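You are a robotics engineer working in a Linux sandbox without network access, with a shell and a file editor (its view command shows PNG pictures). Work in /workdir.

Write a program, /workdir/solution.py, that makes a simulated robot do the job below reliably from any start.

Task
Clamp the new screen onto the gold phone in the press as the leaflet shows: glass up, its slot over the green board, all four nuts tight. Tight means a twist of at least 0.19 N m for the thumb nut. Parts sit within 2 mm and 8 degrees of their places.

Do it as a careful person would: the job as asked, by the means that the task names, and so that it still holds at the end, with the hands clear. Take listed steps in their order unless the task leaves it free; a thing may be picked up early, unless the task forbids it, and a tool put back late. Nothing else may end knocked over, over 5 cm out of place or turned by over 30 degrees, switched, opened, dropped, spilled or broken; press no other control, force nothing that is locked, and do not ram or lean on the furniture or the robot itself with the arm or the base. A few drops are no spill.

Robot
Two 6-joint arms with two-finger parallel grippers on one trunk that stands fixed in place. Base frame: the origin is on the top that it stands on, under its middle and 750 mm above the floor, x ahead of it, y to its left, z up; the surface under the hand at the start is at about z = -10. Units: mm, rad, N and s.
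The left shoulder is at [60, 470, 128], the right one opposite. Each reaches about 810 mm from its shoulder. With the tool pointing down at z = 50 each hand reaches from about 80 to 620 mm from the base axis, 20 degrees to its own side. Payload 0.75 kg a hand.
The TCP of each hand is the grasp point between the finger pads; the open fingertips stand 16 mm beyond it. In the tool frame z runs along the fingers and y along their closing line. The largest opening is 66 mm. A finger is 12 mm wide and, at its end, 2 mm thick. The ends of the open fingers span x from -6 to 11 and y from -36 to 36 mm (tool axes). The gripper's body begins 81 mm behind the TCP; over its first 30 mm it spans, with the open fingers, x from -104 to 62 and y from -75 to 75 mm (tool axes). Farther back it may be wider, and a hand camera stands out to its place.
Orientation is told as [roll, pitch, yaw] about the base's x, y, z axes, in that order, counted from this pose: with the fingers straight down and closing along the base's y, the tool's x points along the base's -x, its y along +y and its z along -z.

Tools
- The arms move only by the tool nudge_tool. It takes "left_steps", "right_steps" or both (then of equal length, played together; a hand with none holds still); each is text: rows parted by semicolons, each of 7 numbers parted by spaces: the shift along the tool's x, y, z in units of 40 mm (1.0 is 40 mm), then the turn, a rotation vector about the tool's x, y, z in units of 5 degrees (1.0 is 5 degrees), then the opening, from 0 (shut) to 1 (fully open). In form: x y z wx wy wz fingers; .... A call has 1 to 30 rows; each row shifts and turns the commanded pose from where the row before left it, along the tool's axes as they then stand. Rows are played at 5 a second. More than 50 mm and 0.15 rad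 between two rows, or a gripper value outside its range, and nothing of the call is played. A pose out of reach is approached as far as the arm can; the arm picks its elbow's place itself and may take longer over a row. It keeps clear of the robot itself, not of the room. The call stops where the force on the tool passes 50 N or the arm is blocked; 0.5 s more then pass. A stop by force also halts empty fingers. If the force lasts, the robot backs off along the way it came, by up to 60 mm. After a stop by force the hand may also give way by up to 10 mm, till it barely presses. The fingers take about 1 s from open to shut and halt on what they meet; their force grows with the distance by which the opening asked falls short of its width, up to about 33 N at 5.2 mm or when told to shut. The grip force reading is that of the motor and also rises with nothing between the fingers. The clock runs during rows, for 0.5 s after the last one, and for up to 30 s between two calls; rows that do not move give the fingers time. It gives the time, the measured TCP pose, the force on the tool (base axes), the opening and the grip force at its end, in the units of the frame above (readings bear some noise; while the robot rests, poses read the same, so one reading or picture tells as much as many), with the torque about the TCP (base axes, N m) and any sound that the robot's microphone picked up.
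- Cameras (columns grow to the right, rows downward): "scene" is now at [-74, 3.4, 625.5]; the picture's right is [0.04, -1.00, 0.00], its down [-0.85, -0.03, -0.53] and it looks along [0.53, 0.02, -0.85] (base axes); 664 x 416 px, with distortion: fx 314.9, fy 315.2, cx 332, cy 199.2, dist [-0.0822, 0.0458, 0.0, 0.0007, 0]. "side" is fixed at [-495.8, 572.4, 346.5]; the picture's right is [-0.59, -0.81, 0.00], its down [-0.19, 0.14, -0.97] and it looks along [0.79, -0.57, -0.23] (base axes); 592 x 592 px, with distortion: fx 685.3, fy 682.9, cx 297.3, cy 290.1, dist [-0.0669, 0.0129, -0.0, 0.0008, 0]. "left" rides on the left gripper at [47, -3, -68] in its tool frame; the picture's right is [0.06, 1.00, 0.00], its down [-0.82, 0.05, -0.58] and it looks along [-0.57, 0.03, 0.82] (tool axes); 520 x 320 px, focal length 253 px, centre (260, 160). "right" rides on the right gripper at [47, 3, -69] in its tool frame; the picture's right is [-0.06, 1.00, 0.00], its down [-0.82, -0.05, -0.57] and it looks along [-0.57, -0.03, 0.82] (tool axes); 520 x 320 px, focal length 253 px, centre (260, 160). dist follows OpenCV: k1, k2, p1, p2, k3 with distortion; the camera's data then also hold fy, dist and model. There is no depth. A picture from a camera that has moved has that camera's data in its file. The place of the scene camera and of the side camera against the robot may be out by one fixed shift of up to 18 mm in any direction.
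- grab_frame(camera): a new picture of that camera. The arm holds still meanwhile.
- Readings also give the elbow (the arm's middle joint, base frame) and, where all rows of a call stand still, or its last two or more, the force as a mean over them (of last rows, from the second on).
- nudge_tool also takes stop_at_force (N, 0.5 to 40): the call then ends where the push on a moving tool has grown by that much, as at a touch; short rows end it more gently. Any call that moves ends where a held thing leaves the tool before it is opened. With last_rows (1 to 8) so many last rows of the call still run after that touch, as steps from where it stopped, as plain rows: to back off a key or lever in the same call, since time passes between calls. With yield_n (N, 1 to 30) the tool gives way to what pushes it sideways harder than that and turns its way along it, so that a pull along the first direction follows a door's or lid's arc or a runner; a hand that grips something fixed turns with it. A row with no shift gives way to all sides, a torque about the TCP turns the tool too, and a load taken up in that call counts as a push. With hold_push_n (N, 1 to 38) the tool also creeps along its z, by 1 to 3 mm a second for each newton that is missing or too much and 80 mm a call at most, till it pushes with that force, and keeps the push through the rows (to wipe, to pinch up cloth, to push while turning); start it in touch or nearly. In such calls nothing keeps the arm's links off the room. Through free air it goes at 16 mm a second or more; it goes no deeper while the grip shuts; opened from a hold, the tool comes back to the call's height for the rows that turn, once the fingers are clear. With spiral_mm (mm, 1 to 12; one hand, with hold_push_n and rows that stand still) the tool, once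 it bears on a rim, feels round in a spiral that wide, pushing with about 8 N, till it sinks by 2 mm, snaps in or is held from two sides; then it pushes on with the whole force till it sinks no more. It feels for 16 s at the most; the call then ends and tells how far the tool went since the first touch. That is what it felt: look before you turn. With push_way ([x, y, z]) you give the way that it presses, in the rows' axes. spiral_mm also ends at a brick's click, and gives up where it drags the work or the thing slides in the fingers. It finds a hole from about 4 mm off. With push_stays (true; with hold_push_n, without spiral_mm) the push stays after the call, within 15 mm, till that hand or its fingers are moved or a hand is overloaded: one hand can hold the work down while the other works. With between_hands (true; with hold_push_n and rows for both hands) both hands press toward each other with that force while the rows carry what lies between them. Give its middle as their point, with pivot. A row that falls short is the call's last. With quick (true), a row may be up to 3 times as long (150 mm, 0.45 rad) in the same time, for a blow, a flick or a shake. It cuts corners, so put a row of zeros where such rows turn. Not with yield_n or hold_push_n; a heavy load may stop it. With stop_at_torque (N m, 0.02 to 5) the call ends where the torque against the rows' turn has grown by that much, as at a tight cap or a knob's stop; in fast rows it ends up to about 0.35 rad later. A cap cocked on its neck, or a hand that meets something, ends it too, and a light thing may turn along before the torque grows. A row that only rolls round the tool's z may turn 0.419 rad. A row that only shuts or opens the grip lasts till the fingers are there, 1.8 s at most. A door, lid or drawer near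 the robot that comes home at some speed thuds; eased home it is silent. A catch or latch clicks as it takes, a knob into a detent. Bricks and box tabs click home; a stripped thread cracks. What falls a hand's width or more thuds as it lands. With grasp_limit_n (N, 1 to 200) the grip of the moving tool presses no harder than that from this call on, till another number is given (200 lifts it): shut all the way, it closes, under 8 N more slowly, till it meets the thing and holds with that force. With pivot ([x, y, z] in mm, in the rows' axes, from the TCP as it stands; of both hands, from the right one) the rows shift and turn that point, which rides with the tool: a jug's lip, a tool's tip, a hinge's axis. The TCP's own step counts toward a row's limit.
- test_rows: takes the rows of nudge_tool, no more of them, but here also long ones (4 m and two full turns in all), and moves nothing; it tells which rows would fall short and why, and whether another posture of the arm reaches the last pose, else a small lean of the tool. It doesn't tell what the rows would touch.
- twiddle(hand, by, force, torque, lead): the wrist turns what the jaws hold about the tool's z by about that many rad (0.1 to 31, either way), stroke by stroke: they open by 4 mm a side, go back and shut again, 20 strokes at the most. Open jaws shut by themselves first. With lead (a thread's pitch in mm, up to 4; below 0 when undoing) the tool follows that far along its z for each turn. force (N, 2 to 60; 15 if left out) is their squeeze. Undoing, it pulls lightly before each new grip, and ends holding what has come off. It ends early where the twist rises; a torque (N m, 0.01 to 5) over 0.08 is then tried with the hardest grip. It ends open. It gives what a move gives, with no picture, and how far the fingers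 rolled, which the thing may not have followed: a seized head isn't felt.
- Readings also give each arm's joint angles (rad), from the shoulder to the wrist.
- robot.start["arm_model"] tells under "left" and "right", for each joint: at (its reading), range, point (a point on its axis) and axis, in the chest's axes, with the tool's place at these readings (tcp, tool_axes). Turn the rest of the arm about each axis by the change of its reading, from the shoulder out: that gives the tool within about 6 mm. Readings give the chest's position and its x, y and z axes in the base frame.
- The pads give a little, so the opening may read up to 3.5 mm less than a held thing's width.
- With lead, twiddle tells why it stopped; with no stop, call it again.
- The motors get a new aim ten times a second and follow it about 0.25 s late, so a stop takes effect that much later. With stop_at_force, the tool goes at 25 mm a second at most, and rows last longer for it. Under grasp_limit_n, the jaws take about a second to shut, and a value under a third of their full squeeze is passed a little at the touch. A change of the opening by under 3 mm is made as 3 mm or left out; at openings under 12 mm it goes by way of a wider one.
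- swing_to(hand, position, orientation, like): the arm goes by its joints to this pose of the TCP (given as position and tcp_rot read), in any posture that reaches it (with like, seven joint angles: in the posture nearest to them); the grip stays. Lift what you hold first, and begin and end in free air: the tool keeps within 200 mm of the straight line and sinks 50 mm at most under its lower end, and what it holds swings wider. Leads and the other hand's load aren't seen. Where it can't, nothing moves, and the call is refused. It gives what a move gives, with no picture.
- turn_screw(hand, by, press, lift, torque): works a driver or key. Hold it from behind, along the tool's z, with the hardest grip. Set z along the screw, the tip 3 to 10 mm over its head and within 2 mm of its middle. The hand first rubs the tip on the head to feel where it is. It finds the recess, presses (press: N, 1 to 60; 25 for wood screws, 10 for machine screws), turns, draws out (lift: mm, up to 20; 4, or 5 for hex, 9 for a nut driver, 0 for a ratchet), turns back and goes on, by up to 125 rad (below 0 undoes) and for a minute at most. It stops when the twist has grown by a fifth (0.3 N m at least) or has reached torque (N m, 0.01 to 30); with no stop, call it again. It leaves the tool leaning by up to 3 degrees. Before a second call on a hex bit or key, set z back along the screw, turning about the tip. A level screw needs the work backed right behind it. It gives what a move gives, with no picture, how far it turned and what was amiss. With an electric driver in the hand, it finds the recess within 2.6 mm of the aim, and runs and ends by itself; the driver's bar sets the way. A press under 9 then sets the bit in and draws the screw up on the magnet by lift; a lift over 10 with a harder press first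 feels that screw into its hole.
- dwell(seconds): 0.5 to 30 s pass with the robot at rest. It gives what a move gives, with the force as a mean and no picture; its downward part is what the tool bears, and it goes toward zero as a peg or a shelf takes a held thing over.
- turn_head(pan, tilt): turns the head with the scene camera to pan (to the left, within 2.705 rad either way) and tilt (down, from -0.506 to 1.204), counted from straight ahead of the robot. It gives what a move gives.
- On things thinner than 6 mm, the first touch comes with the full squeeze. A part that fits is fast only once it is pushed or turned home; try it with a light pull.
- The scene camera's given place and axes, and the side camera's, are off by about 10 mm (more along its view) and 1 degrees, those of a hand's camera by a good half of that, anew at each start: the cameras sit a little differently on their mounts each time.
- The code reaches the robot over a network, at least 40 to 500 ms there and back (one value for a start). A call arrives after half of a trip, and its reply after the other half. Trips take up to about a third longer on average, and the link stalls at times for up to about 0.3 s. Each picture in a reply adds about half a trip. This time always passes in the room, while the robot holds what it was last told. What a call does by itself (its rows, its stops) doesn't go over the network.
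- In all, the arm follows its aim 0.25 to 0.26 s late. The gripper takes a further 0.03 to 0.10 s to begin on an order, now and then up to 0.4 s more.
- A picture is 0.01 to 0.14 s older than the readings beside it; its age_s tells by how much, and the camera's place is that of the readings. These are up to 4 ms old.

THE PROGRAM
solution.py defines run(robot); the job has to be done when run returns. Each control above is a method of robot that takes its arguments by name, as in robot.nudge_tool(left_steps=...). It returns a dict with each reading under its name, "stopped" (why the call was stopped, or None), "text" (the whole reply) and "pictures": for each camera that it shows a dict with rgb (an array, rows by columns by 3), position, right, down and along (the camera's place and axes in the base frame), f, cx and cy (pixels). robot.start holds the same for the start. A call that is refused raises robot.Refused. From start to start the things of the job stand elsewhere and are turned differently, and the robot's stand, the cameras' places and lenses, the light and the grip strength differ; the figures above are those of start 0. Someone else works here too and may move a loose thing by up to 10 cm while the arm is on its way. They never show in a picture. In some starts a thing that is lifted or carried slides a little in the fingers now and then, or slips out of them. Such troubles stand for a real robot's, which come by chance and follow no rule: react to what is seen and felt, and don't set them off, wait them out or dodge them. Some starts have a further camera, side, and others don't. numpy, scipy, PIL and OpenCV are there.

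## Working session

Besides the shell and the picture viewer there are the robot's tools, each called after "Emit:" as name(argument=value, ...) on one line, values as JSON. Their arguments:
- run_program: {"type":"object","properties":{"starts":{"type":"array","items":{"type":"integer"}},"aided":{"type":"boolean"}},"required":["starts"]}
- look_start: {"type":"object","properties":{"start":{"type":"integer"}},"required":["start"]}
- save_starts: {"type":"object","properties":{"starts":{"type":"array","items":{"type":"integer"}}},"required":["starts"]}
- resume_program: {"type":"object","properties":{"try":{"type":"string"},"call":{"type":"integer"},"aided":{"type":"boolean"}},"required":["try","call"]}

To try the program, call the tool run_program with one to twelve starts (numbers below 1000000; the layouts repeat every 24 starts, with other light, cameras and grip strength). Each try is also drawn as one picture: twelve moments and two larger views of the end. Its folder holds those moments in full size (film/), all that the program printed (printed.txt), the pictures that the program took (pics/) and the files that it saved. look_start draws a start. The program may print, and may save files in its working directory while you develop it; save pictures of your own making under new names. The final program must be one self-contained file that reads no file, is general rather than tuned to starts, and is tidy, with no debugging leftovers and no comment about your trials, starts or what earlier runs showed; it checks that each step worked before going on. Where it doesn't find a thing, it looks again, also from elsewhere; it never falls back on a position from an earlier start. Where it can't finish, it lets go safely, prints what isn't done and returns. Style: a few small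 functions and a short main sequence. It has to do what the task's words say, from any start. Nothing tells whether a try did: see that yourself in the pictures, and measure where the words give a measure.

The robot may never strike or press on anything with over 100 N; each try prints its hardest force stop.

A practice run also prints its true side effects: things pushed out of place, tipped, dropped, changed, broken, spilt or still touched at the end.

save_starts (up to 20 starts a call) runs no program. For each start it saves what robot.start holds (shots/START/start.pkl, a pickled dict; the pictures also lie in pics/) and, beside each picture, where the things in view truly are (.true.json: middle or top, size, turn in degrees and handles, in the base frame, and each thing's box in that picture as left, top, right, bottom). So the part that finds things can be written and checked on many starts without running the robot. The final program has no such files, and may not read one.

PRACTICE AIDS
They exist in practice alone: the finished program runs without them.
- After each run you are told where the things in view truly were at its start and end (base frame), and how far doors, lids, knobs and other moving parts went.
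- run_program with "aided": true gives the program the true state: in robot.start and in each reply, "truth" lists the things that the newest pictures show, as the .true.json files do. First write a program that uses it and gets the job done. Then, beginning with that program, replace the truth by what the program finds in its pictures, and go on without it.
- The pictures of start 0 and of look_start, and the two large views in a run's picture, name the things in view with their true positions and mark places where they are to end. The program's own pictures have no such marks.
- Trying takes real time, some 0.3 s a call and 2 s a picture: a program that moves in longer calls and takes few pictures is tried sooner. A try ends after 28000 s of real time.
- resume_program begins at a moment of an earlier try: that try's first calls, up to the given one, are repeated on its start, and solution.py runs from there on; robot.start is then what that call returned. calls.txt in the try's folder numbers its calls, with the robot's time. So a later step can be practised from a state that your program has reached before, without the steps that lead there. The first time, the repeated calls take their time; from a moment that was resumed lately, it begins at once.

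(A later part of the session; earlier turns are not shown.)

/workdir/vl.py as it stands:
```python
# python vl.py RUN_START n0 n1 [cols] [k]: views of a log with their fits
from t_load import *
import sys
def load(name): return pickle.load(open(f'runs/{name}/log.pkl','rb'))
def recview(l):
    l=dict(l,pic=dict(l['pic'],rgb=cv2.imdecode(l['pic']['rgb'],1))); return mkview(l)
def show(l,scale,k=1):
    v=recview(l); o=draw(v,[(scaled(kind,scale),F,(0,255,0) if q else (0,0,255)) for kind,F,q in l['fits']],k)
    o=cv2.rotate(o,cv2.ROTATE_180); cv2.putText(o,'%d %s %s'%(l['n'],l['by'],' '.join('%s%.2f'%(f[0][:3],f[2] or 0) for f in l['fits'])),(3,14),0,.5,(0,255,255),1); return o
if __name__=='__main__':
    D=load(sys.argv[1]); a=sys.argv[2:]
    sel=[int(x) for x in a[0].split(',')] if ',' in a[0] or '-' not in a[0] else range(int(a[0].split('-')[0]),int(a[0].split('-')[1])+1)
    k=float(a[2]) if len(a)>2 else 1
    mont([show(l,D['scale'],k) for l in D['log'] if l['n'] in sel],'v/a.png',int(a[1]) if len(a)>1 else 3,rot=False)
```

```bash
cd /workdir && cat x_dev.py && cat x_scat.py && cat dev mk tt
```

```text
import pickle, time, os, sys, traceback
np.set_printoptions(suppress=True,precision=1,linewidth=170)
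CFG=dict(limit=7000,stop=99,resume=None,verbose=1,surveyonly=0)
#CFG
TR=open('trace.txt','w'); _print=print; CALLS=[]
def print(*a,quiet=False):
    _print(*a,file=TR,flush=True)
    if not quiet: _print(*([G['robot'].n] if str(a[0]).startswith('Setback') else []),*[str(x).replace('Setback: ','') for x in a])
LOG=[]; T0=time.time(); G={}
def true_pegs():
    T=G['truth']; P=[t for t in T if 'press base' in t['name']]
    if not P or 'bench' not in G: return None
    F=level((*P[0]['centre'][:2],P[0]['foot_top_z'][0]),np.radians(P[0]['yaw'])); k=G['bench'].scale
    L=[(*apply(inv(F),t['centre']),t['tilt']) for t in T if 'peg' in t['name']]
    return [p for p in L if p[3]<12 and p[2]<23*k+7 and min(norm(np.array(p[:2])-np.array(h)*k) for h in HOLES)<4.5],L,P[0]
def watch(n):
    o=true_pegs()
    if o is None: return
    if len(o[0])<G.get('npeg',0):
        f=sys._getframe(2); names=[]
        while f and len(names)<6: names.append(f.f_code.co_name); f=f.f_back
        out=[p for p in o[1] if p not in o[0]]
        print('EJECT',n,G.get('npeg'),'->',len(o[0]),G.get('phase',''),'<'.join(names[2:]),[tuple(int(x) for x in p) for p in out if p[3]>12 or norm(p[:2])<90][:3],quiet=len(o[1])==6 and not any(p[3]>12 for p in out))
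    G['npeg']=len(o[0])
class Proxy:
    def __init__(s,r,start=None): s.r=r; s.n=0; s.start=start or r.start; s.Refused=r.Refused
    def __getattr__(s,k):
        def f(**a):
            if time.time()-T0>CFG['limit']: print('TIME LIMIT'); raise Halt
            s.n+=1; o=getattr(s.r,k)(**a); G.update(clock=o['clock'],reply=o) if o.get('clock') else 0; CALLS.append((s.n,k,a,{x:y for x,y in o.items() if x not in('pictures','truth')}))
            if o.get('stopped'): print('   !! stopped',s.n,o['stopped'][10:90])
            for l in o['text'].split('\n'):
                if l.startswith('heard') or 'out of reach' in l and k!='test_rows': print('   !! note',s.n,l[-75:],quiet='heard' not in l and 'body' not in l)
            if o.get('truth'): G['truth']=o['truth']; watch(s.n)
            return o
        return f
def err(a,b): return np.r_[(a-b)[:3,3],twist(a@inv(b))[3:]*57.3]
def wrap(owner,name,after=None,before=None):
    old=owner[name] if isinstance(owner,dict) else getattr(owner,name)
    def new(*a,**k):
        if before: before(*a,**k)
        o=old(*a,**k)
        if after: after(o,*a,**k)
        return o
    owner.__setitem__(name,new) if isinstance(owner,dict) else setattr(owner,name,new)
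def V(*a):
    print('     ',G['robot'].n,*a,quiet=True)
def _look(v,arm,*a):
    G['views']=G.get('views',0)+1
    v.rec=dict(n=G['robot'].n,arm=arm.name,pic=dict(G['pic'],rgb=cv2.imencode('.jpg',np.uint8(G['pic']['rgb']),[1,97])[1]),hand=arm.hand,mount=arm.mount,width=arm.width,by=sys._getframe(2).f_code.co_name,fits=[]); LOG.append(v.rec)
wrap(Arm,'snap',lambda o,arm:G.update(pic=o)); wrap(Arm,'look',_look)
def _push(o,arm,*t,**k):
    G.setdefault('moves',[]).append(dict(n=G['robot'].n,arm=arm.name,j0=G['j0'],l0=G['l0'],goal=arm.posture(t[-1]),j=arm.joints,lead=o,err=err(arm.hand,t[-1]),by=sys._getframe(2).f_code.co_name))
    V(sys._getframe(2).f_code.co_name,'z%.1f'%(t[-1][2,3]-G['bench'].table) if 'bench' in G else '',err(arm.hand,t[-1]),'F',np.array(G['reply'][arm.name+'_wrist_force']))
wrap(Arm,'push',_push,lambda arm,*t,**k:G.update(j0=arm.joints,l0=arm.lead))
wrap(Arm,'trim',lambda o,arm,p,s:V('trim',s,'moved',(apply(arm.hand,p)-G['m0'])[:2]),lambda arm,p,s:G.update(m0=apply(arm.hand,p)))
wrap(Arm,'grip',lambda o,arm,*a,**k:V('grip',arm.width,G['reply'][arm.name+'_grasp_force']))
def _refit(o,t,view,*a):
    by=sys._getframe(2).f_code.co_name
    if sys._getframe(3).f_code.co_name not in('merit','update') and t.kind!='leaflet':
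        if t.kind!='press': G['last']=t
        V('refit',t.kind,'%.2f'%o,err(t.frame,G['f0']),'z%.1f'%(t.frame[2,3]-G['bench'].table)); view.rec['fits'].append((t.kind,t.frame,o))
wrap(Thing,'refit',_refit,lambda t,*a:G.update(f0=t.frame))
def _lfit(o,l,view,*a): G.setdefault('lf',[]).append(o[1])
def _llook(o,l):
    G['lf']=G.get('lf') or [9]
    V('load',' '.join('%.2f'%x for x in G['lf']),l.grip[:3,3],'pitch %.1f'%np.degrees(np.arctan2(l.grip[0,2],l.grip[2,2]))); o.rec['fits'].append((l.thing.part,l.frame,max(G['lf'])))
    if l.__dict__.setdefault('g0',l.grip) is not l.grip and norm((l.g0-l.grip)[:3,3])>2 or max(G['lf'])<=.6: print('   slid?',G['robot'].n,l.part,(l.grip-l.g0)[:3,3],'%.2f'%max(G['lf']),quiet=True)
    l.g0=l.grip; G['lf']=[]
wrap(Load,'fit',_lfit); wrap(Load,'look',_llook)
wrap(globals(),'next_move',lambda m,b,t,g:print('  ',G['robot'].n,m.thing.kind,m.thing.frame[:2,3].round(),'q%.2f'%m.thing.quality,m.arm.name,m.style[0],m.style[1][:3,3],'cost %.1f'%m.cost,'' if m.goals is g else 'RELAY %s'%m.goals[0][:2,3],quiet=m.goals is g))
def _tr(s,*a):
    f=sys._getframe(1).f_code.co_name
    if f not in('solve','sight_press'): print('   TROUBLE',G['robot'].n,f,quiet=True)
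Trouble.__init__=_tr
def dump(b):
    return dict(n=b.robot.n,start={k:v for k,v in b.robot.start.items() if k!='pictures'},arms=[{k:v for k,v in vars(a).items() if k not in('robot','reply')} for a in b.arms],active=b.active and b.arms.index(b.active),holder=b.holder and b.arms.index(b.holder),
        press=b.press.frame,seen=[(t.kind,t.frame,t.quality) for t in b.seen],rest={k:v for k,v in vars(b).items() if k not in('robot','arms','active','press','seen','load','holder','leaflet','doubted','cradle','fitted','tight')}|dict(fitted=[(k,s.copy()) for k,s in b.fitted]),leaflet=b.leaflet.frame,cradle=[c.frame for c in b.cradle])
def restore(S,robot):
    b=Bench.__new__(Bench); b.tight=[]; b.setbacks=b.play=b.rounds=0; b.doubted=[]; b.load=b.holder=None; vars(b).update(S['rest']); b.fitted=list(b.fitted); b.robot=robot; b.arms=[]
    for d in S['arms']:
        a=Arm.__new__(Arm); vars(a).update(d); a.robot=robot; b.arms.append(a)
    b.active=None if S['active'] is None else b.arms[S['active']]; b.press=Thing('press',b.scale,S['press']); b.press.shape=b.assembly; b.cradle=[Thing('cradle',b.scale,F) for F in S.get('cradle',[])]; b.seen=[]; b.leaflet=Thing('leaflet',b.scale,S['leaflet'])
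    if S.get('holder') is not None: b.holder=b.arms[S['holder']]
    for k,F,q in S['seen']:
        t=Thing(k,b.scale,F); t.quality=q; t.surveyed=True; b.seen.append(t)
    return b
STATES=[]
class Halt(Exception): pass
def _inst(b):
    G['bench']=b; part=next(filter(b.missing,SEATS),'nuts')
    STATES.append(dump(b))
    if len(b.fitted)>=CFG['stop']: raise Halt
    print('step',len(b.fitted),part,'call',b.robot.n,'t %.0f'%(time.time()-T0),quiet=True)
wrap(globals(),'install',None,_inst); wrap(globals(),'turn_next_nut',None,_inst)
def _conf(o,b,part,seat):
    e=inv(b.press.frame@level(seat[:3,3]))@G['last'].frame; G.setdefault('conf',[]).extend(['%s%.1f'%(part[:2],norm(e[:2,3]))]*int(norm(e[:2,3])>1.2)); V('CONFIRM',part,e[:3,3])
wrap(globals(),'confirm',_conf); wrap(Bench,'miss',lambda o,b,v,part,*a:sys._getframe(2).f_code.co_name=='centre' and V('MISS',part,o))
wrap(Arm,'turn',lambda o,arm,*a,**k:V('turn','%.2f'%a[0],'roll %.2f'%arm.joints[5],'T',arm.torque,'w',arm.width,'z%.1f'%(arm.hand[2,3]-G['bench'].table),arm.hand[:2,3]))
wrap(Arm,'swivel',lambda o,arm,p,a:V('swivel','%.2f'%a,'roll %.2f'%arm.joints[5],'T',arm.torque,'w',arm.width,'z%.1f'%(arm.hand[2,3]-G['bench'].table),apply(arm.hand,p)[:2]))
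wrap(Spanner,'tighten',lambda o,s,*a:(V('TIGHT',o,s.seat[:2,3],'%.1f'%-s.angle_to(SNUG_HEIGHT),'yaw %.1f'%np.degrees(bearing(G['bench'].press.frame[:,0]))),o and G.setdefault('conf',[]).append('T%.0f:%.0f'%(-s.angle_to(SNUG_HEIGHT),100*s.arm.torque-10))))
wrap(globals(),'hold_down',lambda o,b,arm,n:V('HOLD',arm.name,arm.hand[:3,3],arm.hand[:3,2],arm.support,'t %.0f'%(time.time()-T0),G.get('clock')))
wrap(Bench,'survey',lambda o,b:print('survey',b.robot.n,'s %.3f'%b.scale,b.press.frame[:3,3],b.corner[:2,3].round(),'%.1f'%np.degrees(bearing(b.corner[:,0])),' '.join('%s%.2f'%(t.kind[:3],t.quality) for t in b.loose() if t.quality<.8),len(b.loose()),quiet=True),lambda b:G.update(bench=b))
wrap(Bench,'take_stock',lambda o,b,p:len(b.fitted)!=G['nf'] and print('  STOCK',b.robot.n,G['nf'],'->',len(b.fitted)),lambda b,p:G.update(nf=len(b.fitted)))
_run=run
def run(robot):
    G['robot']=robot=Proxy(robot)
    try:
        if CFG['resume']:
            S=[s for s in pickle.load(open(CFG['resume'][0],'rb'))['states'] if s['n']==CFG['resume'][1]][0]
            robot.n=S['n']; robot.start=S['start']; G['bench']=b=restore(S,robot)
            exec(CFG.get('fix',''))
            globals()['Bench']=lambda r:b
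        _run(robot)
    except Halt: pass
    except Exception: print(traceback.format_exc()[-330:]); print(traceback.format_exc(),quiet=True)
    print('end: fitted',len(G['bench'].fitted) if 'bench' in G else None,'call',robot.n,'t %.0f cpu %.0f'%(time.time()-T0,time.process_time()),' '.join(G.get('conf',[])))
    pickle.dump(dict(log=LOG,calls=CALLS,states=STATES,moves=G.get('moves'),scale=G['bench'].scale if 'bench' in G else 1),open('log.pkl','wb'))

def tpegs(): return [t for t in G.get('truth',[]) if 'peg' in t['name']]
def near_peg(p):
    T=tpegs()
    return min(T,key=lambda t:norm(np.array(t['centre'])-p)) if T else None
_release=release
def release(b):
    l=b.load; p=apply(l.frame,(0,0,18)); t0=near_peg(p); F=l.frame; h=l.arm.hand
    _release(b)
    if l.part=='peg' and t0:
        t1=[t for t in tpegs() if t['name']==t0['name']]; t1=min(t1,key=lambda t:norm(np.array(t['centre'])-p)) if t1 else None
        print('  REL',b.robot.n,'on press' if F[2,3]>b.table+3 and F[2,2]>.7 else 'table','hand tilt %.2f'%np.arccos(h[2,2]),'mine %.0f'%np.degrees(np.arccos(min(F[2,2],1))),'true',t0['tilt'],np.array(t0['centre'])-p,'->',t1 and (t1['tilt'],round(norm(np.array(t1['centre'])-t0['centre']))),quiet=True)
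def attempt(b,f):
    try: return f() or True
    except (Trouble,b.robot.Refused) as e:
        print('x',b.robot.n,e)
        with suppress(Trouble): let_go(b); b.find_press()
def put(b,part,seats=None):
    seats=free_seats(b,part) if seats is None else seats
    for _ in range(5):
        goals=b.press.frame@seats; m=next_move(b,b.find(part),goals)
        if not pick(b,m): continue
        if m.goals is goals: return fit_in(b,seats)
        set_down(b,m.goals)
def toss(b,rng):
    ups=[t for t in b.loose('peg') if t.kind=='peg']
    if not ups: return
    m=best_move(b,ups,[t.frame for t in ups])
    if m.arm and pick(b,m):
        arm=m.arm; S=[s.frame for s in islice(free_spots(b,'peg'),40) if norm(arm.outward(s.frame))<480 and s.frame[0,3]>170]; F=S[rng.integers(len(S))]
        h=level(F[:3,3]+(0,0,40),bearing(arm.outward(F))+rng.uniform(-2,2))@pose(turn=(0,rng.choice([-.4,.4]),0))
        carry(b,arm,h); arm.move(h); b.load=None; arm.opening=66; arm.move(h@pose((0,rng.choice([-25,25]),0)),pace=12); arm.move(above(b,arm,arm.hand))
_clamp=clamp
def clamp(b):
    G['bench']=b; x,y=b.press.frame[:2,3]; rng=np.random.default_rng(int(x*100)); b.survey()
    if y<-180:
        for k in (0,3):
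            for _ in range(3):
                if attempt(b,lambda:put(b,'nut',np.array(variants('nut',sized(SEATS['nut'][k],b.scale))))): break
        for _ in range(30):
            if len(b.tight)<2: attempt(b,lambda:turn_next_nut(b)); print('  press',b.press.frame[:2,3],'%.0f'%np.degrees(bearing(b.press.frame[:,0])),b.holder and b.holder.name,quiet=True)
        let_go(b); raise Halt
    for i in range(6): attempt(b,lambda:toss(b,rng))
    b.fitted=[('peg',s) for s in b.vacant('peg')]
    for part in ('phone','screen')[:1+rng.integers(2)]:
        for _ in range(3):
            if attempt(b,lambda:put(b,part)): break
    CFG['stop']=len(b.fitted); b.fitted=b.fitted[6:]; b.seen=[t for t in b.seen if t.part!='peg']; print('ready',b.robot.n,'t %.0f'%(time.time()-T0),CFG['stop'])
    try: _clamp(b)
    except Halt:
        if time.time()-T0>CFG['limit']: raise
    print('pegs done',b.robot.n,'t %.0f'%(time.time()-T0))
    if x<235 or y<-100:
        for s in SEATS['nut']:
            s=sized(s,b.scale); A=sorted(b.arms,key=lambda a:norm(a.outward(b.press.frame@s))); n=b.robot.n; o=[]
            attempt(b,lambda:o.append(hold_down(b,A[1],[s]))); print('hold',o,A[1].support,b.robot.n-n); attempt(b,lambda:let_up(b))
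    raise Halt
#!/bin/bash
# ./dev "stop=3,verbose=2" [extra.py]: solution.py with the development harness
cd /workdir; sed "s|^#CFG|CFG.update($1)|" x_dev.py > /tmp/x_dev.py; ./mk /tmp/x_dev.py $2
#!/bin/bash
# ./mk [extra files]: solution.py = src/*.py + extra
cd /workdir; cat src/*.py "$@" > solution.py; python -c "import ast;ast.parse(open('solution.py').read())" && wc -l solution.py
#!/bin/bash
# ./tt RUN a b : trace lines of calls a..b
awk -v a=$2 -v b=$3 '{n=$1+0; if ($1=="!!") n=$3+0; if ($1=="TROUBLE"||$1=="slid?") n=$2+0; if (n>0) c=n; if (c>=a && c<=b) print}' /workdir/runs/$1/trace.txt | sed 's/  */ /g' | cut -c1-140 | awk '{if ($2=="refit" && $1==l && ++k>2) next; if ($1!=l) k=0; l=$1; print}'
```

```bash
cd /workdir; for s in 110 51 96 55 63 50 8; do echo == $s; grep -E "REL|^ready|^pegs done|EJECT|^hold|^end|^x " runs/059_start$s/trace.txt | grep -v RELAY | cut -c1-150 | head -24; done
```

```text
== 110
ready 238 t 474 8
  REL 341 table hand tilt 0.98 mine 0 true 1 [-1.3  0.2 -2.1] -> (0, 1)
  REL 415 table hand tilt 0.29 mine 1 true 1 [ 2.5 -1.  -0.3] -> (0, 1)
  REL 476 table hand tilt 0.97 mine 0 true 2 [ 1.   3.1 -2.2] -> (0, 1)
  REL 570 on press hand tilt 0.28 mine 0 true 2 [1.7 4.6 1. ] -> (0, 2)
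  REL 597 table hand tilt 0.99 mine 0 true 2 [ 1.2  1.7 -2.5] -> (0, 1)
  REL 658 table hand tilt 0.01 mine 0 true 0 [ 1.7 -0.6  1.2] -> (0, 2)
  REL 698 table hand tilt 0.08 mine 0 true 1 [0.7 1.6 0.4] -> (0, 2)
  REL 746 on press hand tilt 0.09 mine 2 true 3 [ 1.9  1.2 -2.6] -> (0, 1)
  REL 851 table hand tilt 0.00 mine 90 true 91 [ 3.7 -1.8  1.5] -> (90, 2)
  REL 964 table hand tilt 0.87 mine 0 true 2 [ 1.7  2.4 -2.4] -> (0, 1)
  REL 1081 table hand tilt 0.45 mine 0 true 33 [-0.6  4.2 10.7] -> (90, 25)
  REL 1240 table hand tilt 0.31 mine 89 true 87 [ 1.2 -1.  -0.3] -> (90, 10)
  REL 1339 table hand tilt 0.99 mine 1 true 1 [-4.   2.1 -2. ] -> (0, 0)
EJECT 1397 3 -> 2  push<new<move<approach [(-242, 158, 6, 90), (-143, 18, 5, 90), (116, 52, 6, 90)]
end: fitted 5 call 1401 t 3001 cpu 520 sc3.5
== 51
ready 427 t 498 8
  REL 491 table hand tilt 0.95 mine 0 true 4 [ 1.8 -0.1 -0.2] -> (90, 23)
end: fitted 2 call 1438 t 1762 cpu 395 
== 96
ready 242 t 443 7
  REL 330 table hand tilt 0.97 mine 0 true 1 [-2.4  0.2 -1.5] -> (0, 1)
  REL 435 on press hand tilt 0.28 mine 1 true 1 [-3.1 -1.3 -0.1] -> (0, 1)
  REL 482 table hand tilt 0.98 mine 0 true 1 [-0.9  3.3 -1.6] -> (0, 1)
  REL 566 table hand tilt 0.30 mine 1 true 0 [-3.   1.6  0.8] -> (0, 1)
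  REL 642 table hand tilt 0.85 mine 0 true 1 [-1.6  1.4 -1.8] -> (0, 1)
  REL 719 on press hand tilt 0.00 mine 1 true 0 [-3.   0.3  0.1] -> (0, 2)
  REL 769 on press hand tilt 0.90 mine 1 true 2 [-2.1  0.8 -4.5] -> (0, 0)
  REL 792 table hand tilt 0.00 mine 0 true 0 [-2.6 -1.2  0.5] -> (0, 1)
  REL 857 on press hand tilt 0.01 mine 1 true 0 [-2.5  1.1  0.2] -> (0, 3)
  REL 949 table hand tilt 0.26 mine 90 true 90 [-2.6 -0.3  0.7] -> (90, 3)
  REL 995 table hand tilt 0.97 mine 0 true 2 [-3.1  0.6  0.5] -> (0, 1)
EJECT 1107 5 -> 3  grip<new<release<release [(-50, -101, 6, 90), (110, 57, 6, 90), (88, -79, 6, 90)]
  REL 1109 on press hand tilt 0.01 mine 0 true 1 [-2.7 -0.7 -0.1] -> (0, 38)
  REL 1221 table hand tilt 0.96 mine 0 true 1 [-2.4  3.4  0.5] -> (0, 1)
  REL 1281 table hand tilt 0.00 mine 0 true 0 [-2.7  0.4  0.4] -> (0, 1)
  REL 1379 table hand tilt 0.13 mine 1 true 2 [-2.4 -0.2  0. ] -> (0, 1)
  REL 1426 on press hand tilt 0.15 mine 1 true 1 [-2.1  1.6  0.5] -> (0, 3)
  REL 1526 table hand tilt 0.47 mine 89 true 91 [-3.7 -0.8 -2.1] -> (90, 1)
  REL 1587 table hand tilt 0.85 mine 0 true 4 [-2.5  0.7 -1.3] -> (90, 30)
end: fitted 5 call 1616 t 3000 cpu 625 ph1.2
== 55
ready 297 t 457 8
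  REL 365 table hand tilt 0.97 mine 0 true 1 [-4.7  0.5  1.5] -> (0, 1)
EJECT 451 1 -> 0  push<new<move<fit_in [(229, 97, 6, 90), (68, 0, 41, 10), (-338, -60, 6, 90)]
  REL 472 table hand tilt 0.36 mine 0 true 2 [-2.7 -2.1  2. ] -> (0, 1)
  REL 559 table hand tilt 0.97 mine 0 true 0 [-1.8  0.7 -1.2] -> (0, 1)
  REL 624 on press hand tilt 0.29 mine 1 true 0 [-0.9  1.5  1.8] -> (0, 2)
  REL 652 table hand tilt 0.99 mine 1 true 1 [-2.1 -0.3 -1.9] -> (0, 0)
  REL 731 on press hand tilt 0.01 mine 1 true 1 [-0.6 -0.1  1.8] -> (0, 2)
  REL 976 table hand tilt 0.01 mine 90 true 87 [-1.8 -1.   1.6] -> (90, 1)
  REL 1052 table hand tilt 0.98 mine 0 true 1 [-2.2 -1.8 -1.3] -> (0, 0)
  REL 1176 table hand tilt 0.14 mine 0 true 2 [-2.  -0.   1.9] -> (0, 1)
  REL 1246 table hand tilt 0.01 mine 0 true 0 [-1.1  0.   0.1] -> (0, 0)
  REL 1296 on press hand tilt 0.01 mine 0 true 1 [-1.6 -0.8 -0.2] -> (8, 1)
  REL 1546 table hand tilt 1.13 mine 0 true 4 [-3.8 -0.3  0.6] -> (1, 1)
  REL 1791 table hand tilt 0.02 mine 89 true 88 [-1.7 -0.1  0.3] -> (90, 12)
  REL 2117 table hand tilt 0.98 mine 0 true 2 [-1.2 -1.   0.4] -> (0, 1)
  REL 2180 table hand tilt 0.01 mine 0 true 0 [-2.2 -0.6  0.8] -> (0, 0)
end: fitted 6 call 2240 t 3004 cpu 517 ph2.5 pe1.9
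== 63
ready 295 t 470 8
  REL 361 table hand tilt 1.22 mine 0 true 6 [-2.8 -1.1  0.2] -> (90, 31)
  REL 496 table hand tilt 0.98 mine 0 true 3 [-0.3 -4.8  1.5] -> (0, 1)
  REL 569 on press hand tilt 0.28 mine 0 true 1 [-1.2 -4.7  1.2] -> (0, 0)
  REL 600 table hand tilt 1.13 mine 0 true 0 [-5.2 -5.2  0.8] -> (0, 1)
  REL 655 table hand tilt 0.02 mine 90 true 90 [-4.3 -3.2  0.1] -> (90, 1)
  REL 778 on press hand tilt 0.09 mine 1 true 4 [-0.5 -3.5 -2.5] -> (0, 1)
  REL 888 table hand tilt 0.03 mine 0 true 1 [-0.3 -2.9  1.6] -> (0, 0)
  REL 938 on press hand tilt 0.02 mine 0 true 1 [-2.6 -3.   1.7] -> (0, 0)
  REL 989 table hand tilt 0.84 mine 0 true 1 [-2.4 -7.6 -0.1] -> (0, 1)
EJECT 1057 3 -> 2  push<new<move<fit_in [(-46, -144, 7, 90), (-87, -233, 7, 90), (52, -39, 35, 1)]
EJECT 1067 3 -> 2  push<new<move<fit_in [(-46, -144, 7, 90), (-87, -233, 7, 90), (51, -39, 36, 5)]
EJECT 1079 3 -> 2  push<new<move<fit_in [(-46, -144, 7, 90), (-87, -233, 7, 90), (51, -39, 39, 4)]
EJECT 1089 3 -> 2  push<new<move<fit_in [(-46, -144, 7, 90), (-87, -233, 7, 90), (51, -39, 37, 6)]
EJECT 1106 3 -> 2  push<new<move<fit_in [(-46, -144, 7, 90), (-87, -233, 7, 90), (47, -44, 38, 4)]
EJECT 1116 3 -> 2  push<new<move<fit_in [(-46, -144, 7, 90), (-87, -233, 7, 90), (52, -37, 36, 5)]
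EJECT 1119 3 -> 2  push<new<move<carry [(-46, -144, 7, 90), (-87, -233, 7, 90), (-44, -88, 7, 90)]
  REL 1127 on press hand tilt 0.08 mine 1 true 4 [-2.4 -2.5 -4. ] -> (90, 117)
  REL 1201 table hand tilt 0.98 mine 0 true 2 [-3.8 -6.   0.1] -> (0, 1)
  REL 1270 on press hand tilt 0.00 mine 0 true 0 [-0.9 -4.   0.7] -> (0, 0)
  REL 2602 table hand tilt 0.00 mine 90 true 85 [ 0.9 -5.   2.1] -> (90, 2)
end: fitted 5 call 2630 t 3001 cpu 643 ph1.4
== 50
ready 303 t 387 7
  REL 424 table hand tilt 1.02 mine 0 true 2 [ 4.8  2.4 -0.6] -> (0, 1)
  REL 492 on press hand tilt 0.44 mine 0 true 0 [ 6.6 -1.3  0.6] -> (0, 0)
  REL 685 table hand tilt 0.01 mine 90 true 89 [ 2.9 -1.7  0.4] -> (90, 0)
  REL 975 table hand tilt 1.06 mine 0 true 3 [ 5.  -5.8  0.6] -> (90, 23)
  REL 1068 table hand tilt 0.97 mine 0 true 2 [ 6.2 -3.1  0.3] -> (0, 0)
  REL 1206 on press hand tilt 0.01 mine 0 true 0 [ 4.5 -2.5  0.5] -> (0, 1)
  REL 1391 table hand tilt 0.07 mine 90 true 86 [ 2.3 -1.8  2. ] -> (90, 4)
  REL 1551 table hand tilt 0.97 mine 0 true 3 [ 3.1 -3.4  0.3] -> (90, 25)
  REL 1963 table hand tilt 0.12 mine 90 true 86 [ 3.6 -2.2  0.9] -> (90, 0)
  REL 2095 table hand tilt 0.98 mine 0 true 1 [ 4.3 -1.9 -0.4] -> (0, 0)
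  REL 2179 on press hand tilt 0.01 mine 0 true 1 [ 4.6 -2.   1.3] -> (0, 1)
  REL 2372 table hand tilt 0.03 mine 90 true 85 [ 2.7 -2.   1.7] -> (90, 1)
  REL 2543 table hand tilt 0.97 mine 0 true 0 [ 5.9 -3.2  0.5] -> (0, 0)
end: fitted 4 call 2656 t 3000 cpu 706 
== 8
ready 225 t 407 7
  REL 437 table hand tilt 0.98 mine 0 true 1 [ 8.5  0.2 -0.7] -> (0, 1)
  REL 508 on press hand tilt 0.11 mine 1 true 3 [ 7.2  1.4 -0.9] -> (0, 1)
end: fitted 2 call 709 t 2021 cpu 568 
```

```bash
cd /workdir && ./tt 059_start96 1085 1112; cat tc.py; python tc.py 059_start96 1100 1110
```

```text
 1085 move z44.2 [-0.2 1.1 -1.4 0.2 0.2 -0. ] F [ 1.5 -1.3 -5.8]
 1086 move z37.7 [-0.5 -0.4 -0.8 -0.2 -0.1 -0. ] F [ 1. -2.3 2.6]
 1087 load 0.92 [ -1.3 0.4 -20. ] pitch -0.8
 1087 refit press 0.81 [-0.2 0.1 -0.1 -0. 0. -0. ] z0.3
 1089 trim [-0.6 -0.2] moved [ 0. -0.]
 1090 lower z29.8 [ 1.2 -0.9 2.8 -0.4 -0.1 0.1] F [ 6.3 -8.9 6.7]
 1091 lower z27.8 [ 1.4 -1.4 4.7 -0.7 -0.2 0.2] F [ 6.3 -9.5 8.4]
 1092 load 0.92 [ -1.4 0.4 -20. ] pitch -0.8
 1093 move z44.6 [-0.2 -0.3 1.9 -0.3 0.1 0. ] F [-0.2 -1.3 -5.6]
 1094 move z37.5 [-0.7 0.5 -1.6 0.2 0.3 -0.1] F [ 1.2 -2.3 3.2]
 1095 load 0.77 0.77 0.85 [ -1.4 0.4 -19.9] pitch -0.9
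 1095 refit press 0.78 [-0.2 0.1 0.1 -0. 0. 0. ] z0.4
 1097 trim [1.6 1.7] moved [2.1 1.1]
 1099 trim [-0.3 0.3] moved [-0.5 0.8]
 1100 lower z29.9 [ 1. -1.5 2.9 -0.4 -0.2 -0.1] F [ 5.7 -9.9 6.5]
 1101 lower z27.9 [ 0.1 -1.5 2. -0.3 -0.4 -0.2] F [ 2. -3.6 2.1]
 1102 lower z21.7 [ 0. -0.5 2.7 -0.2 -0.1 0.2] F [ 2.2 -5.4 5.6]
 1103 lower z19.7 [ 0. -0.5 4.6 -0.2 -0.1 0.2] F [-3.4 3.9 4.6]
 1104 lower z17.7 [ 0.2 -0.5 6.6 -0.3 -0. 0.2] F [ 5.3 -9.4 10. ]
 1105 load 0.92 [ -1.5 0.4 -19.9] pitch -0.8
 1106 grip 11.0 5.5
EJECT 1107 5 -> 3 grip<new<release<release [(-50, -101, 6, 90), (110, 57, 6, 90), (88, -79, 6, 90)]
 1107 grip 22.8 0.1
 1108 move z86.0 [ 0.8 0.1 -0.1 -0. 0. 0.1] F [-7.4 12. -4.1]
 1109 grip 65.7 0.0
 REL 1109 on press hand tilt 0.01 mine 0 true 1 [-2.7 -0.7 -0.1] -> (0, 38)
 1110 refit press 0.84 [0.3 0.3 0.1 0. 0. 0.1] z0.5
 1110 refit peg 0.00 [0. 0. 0. 0. 0. 0.] z5.1
 1111 move z130.0 [ 0.8 2.2 2.6 -0.3 0. -0. ] F [ 6.5 -10.3 0.2]
 1112 refit press 0.84 [ 1. 0.4 0. -0. -0.1 0.1] z0.5
 1112 refit peg 0.00 [0. 0. 0. 0. 0. 0.] z5.1
# python tc.py RUN a b : readings of calls
from vl import *
D=load(sys.argv[1])
for n,k,a,o in D['calls']:
    if int(sys.argv[2])<=n<=int(sys.argv[3]) and k=='nudge_tool':
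        h='left' if 'left_steps' in a else 'right'
        print(n,h[0],*o[h+'_position'],'|',*np.degrees(o[h+'_tcp_rot']).round(1),'|',*o[h+'_wrist_force'],'|',*o[h+'_wrist_torque'],'|',o[h+'_width'],o[h+'_grasp_force'],*[l for l in o['text'].split('\n') if 'heard' in l],*[v if 'steps' not in k else '%drows'%(v.count(';')+1) for k,v in a.items()])
1100 l 343.6 -23.2 41.0 | 0.5 0.3 61.2 | 5.7 -9.9 6.5 | 0.05 0.13 0.08 | 10.3 30.9 5rows
1101 l 342.7 -23.2 38.1 | 0.4 0.2 61.0 | 2.0 -3.6 2.1 | 0.1 0.05 -0.08 | 10.3 30.5 5rows
1102 l 342.7 -23.6 32.6 | 0.2 0.3 61.2 | 2.2 -5.4 5.6 | 0.13 0.07 -0.1 | 10.3 31.4 5rows
1103 l 342.7 -23.6 32.5 | 0.2 0.3 61.2 | -3.4 3.9 4.6 | 0.18 0.07 -0.01 | 10.3 31.8 5rows
1104 l 342.9 -23.6 32.5 | 0.2 0.4 61.2 | 5.3 -9.4 10.0 | 0.25 0.14 0.01 | 10.3 31.6 5rows
1106 l 343.1 -23.8 32.5 | 0.1 0.4 61.2 | 0.0 -1.8 9.6 | 0.13 0.16 0.07 | 11.0 5.5 2rows 3
1107 l 343.3 -24.6 32.8 | 0.0 0.5 61.2 | 3.4 -6.2 0.9 | 0.08 0.1 -0.06 | 22.8 0.1 2rows
1108 l 344.0 -24.4 94.1 | 0.0 0.5 61.3 | -7.4 12.0 -4.1 | -0.15 0.02 -0.09 | 22.8 0.0 7rows
1109 l 344.2 -24.4 95.1 | -0.1 0.5 61.4 | -4.4 7.7 -0.9 | 0.05 0.11 -0.11 | 65.7 0.0 2rows
```

```bash
cd /workdir && ls runs/059_start110/ && cat runs/059_start110/printed.txt | cut -c1-150 | head -70; cat vl.py
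```

```text
calls.txt
film
film.png
log.pkl
pics
printed.txt
solution.py
trace.txt
ready 238 t 474 8
   275 toppled peg [390. 151.] q0.78 left 0.6 [4. 0. 0.] cost 6.6 RELAY [ 375. -105.]
283 the fingers do not get round the peg.
   292 toppled peg [343.  89.] q0.72 right 0.72 [4. 0. 0.] cost 6.6 RELAY [ 375. -105.]
303 the peg is not under the hand.
   314 toppled peg [341.  90.] q0.75 right 0.6 [4. 0. 0.] cost 7.4 RELAY [ 375. -105.]
   417 toppled peg [328. 219.] q0.65 left 0.6 [4. 0. 0.] cost 7.1 RELAY [ 375. -105.]
428 the fingers do not get round the peg.
   436 toppled peg [329. 219.] q0.85 left 0.6 [4. 0. 0.] cost 6.3 RELAY [ 375. -105.]
444 the fingers do not get round the peg.
   451 toppled peg [329. 219.] q0.76 left 0.6 [4. 0. 0.] cost 7.3 RELAY [ 375. -105.]
   572 toppled peg [259. 218.] q0.72 left 0.6 [4. 0. 0.] cost 6.9 RELAY [ 375. -105.]
649 the peg lies too far off in the hand.
688 the peg has turned in the fingers.
   747 toppled peg [386. 147.] q0.60 left 0.72 [4. 0. 0.] cost 6.9 RELAY [ 375. -105.]
   751 toppled peg [388. 152.] q0.71 left 0.6 [4. 0. 0.] cost 7.3 RELAY [ 375. -105.]
759 the fingers do not get round the peg.
   764 toppled peg [390. 152.] q0.83 left 0.6 [4. 0. 0.] cost 9.4 RELAY [ 375. -105.]
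773 the fingers do not get round the peg.
   779 toppled peg [390. 152.] q0.83 left 0.6 [4. 0. 0.] cost 9.3 RELAY [ 375. -105.]
789 the fingers do not get round the peg.
   794 toppled peg [390. 152.] q0.80 left 0.6 [4. 0. 0.] cost 7.3 RELAY [ 375. -105.]
805 the fingers do not get round the peg.
   811 toppled peg [390. 152.] q0.81 left 0.6 [4. 0. 0.] cost 10.9 RELAY [ 375. -105.]
820 the fingers do not get round the peg.
   826 toppled peg [ 428. -260.] q0.69 right 0 [-2.  0. -2.] cost 5.3 RELAY [ 375.  -124.1]
897 the peg is not under the hand.
   939 toppled peg [ 375. -106.] q0.79 left 0.72 [4. 0. 0.] cost 7.6 RELAY [ 200. -210.]
1072 the peg does not go in.
   1218 toppled peg [361. -91.] q0.73 right -0.15 [4. 0. 0.] cost 4.6 RELAY [ 165.  -194.1]
   1315 toppled peg [ 174. -175.] q0.71 right 0.6 [4. 0. 0.] cost 8.0 RELAY [ 375. -105.]
EJECT 1397 3 -> 2  push<new<move<approach [(-242, 158, 6, 90), (-143, 18, 5, 90), (116, 52, 6, 90)]
TIME LIMIT
end: fitted 5 call 1401 t 3001 cpu 520 sc3.5
# python vl.py RUN_START n0 n1 [cols] [k]: views of a log with their fits
from t_load import *
import sys
def load(name): return pickle.load(open(f'runs/{name}/log.pkl','rb'))
def recview(l):
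    l=dict(l,pic=dict(l['pic'],rgb=cv2.imdecode(l['pic']['rgb'],1))); return mkview(l)
def show(l,scale,k=1):
    v=recview(l); o=draw(v,[(scaled(kind,scale),F,(0,255,0) if q else (0,0,255)) for kind,F,q in l['fits']],k)
    o=cv2.rotate(o,cv2.ROTATE_180); cv2.putText(o,'%d %s %s'%(l['n'],l['by'],' '.join('%s%.2f'%(f[0][:3],f[2] or 0) for f in l['fits'])),(3,14),0,.5,(0,255,255),1); return o
if __name__=='__main__':
    D=load(sys.argv[1]); a=sys.argv[2:]
    sel=[int(x) for x in a[0].split(',')] if ',' in a[0] or '-' not in a[0] else range(int(a[0].split('-')[0]),int(a[0].split('-')[1])+1)
    k=float(a[2]) if len(a)>2 else 1
    mont([show(l,D['scale'],k) for l in D['log'] if l['n'] in sel],'v/a.png',int(a[1]) if len(a)>1 else 3,rot=False)
```

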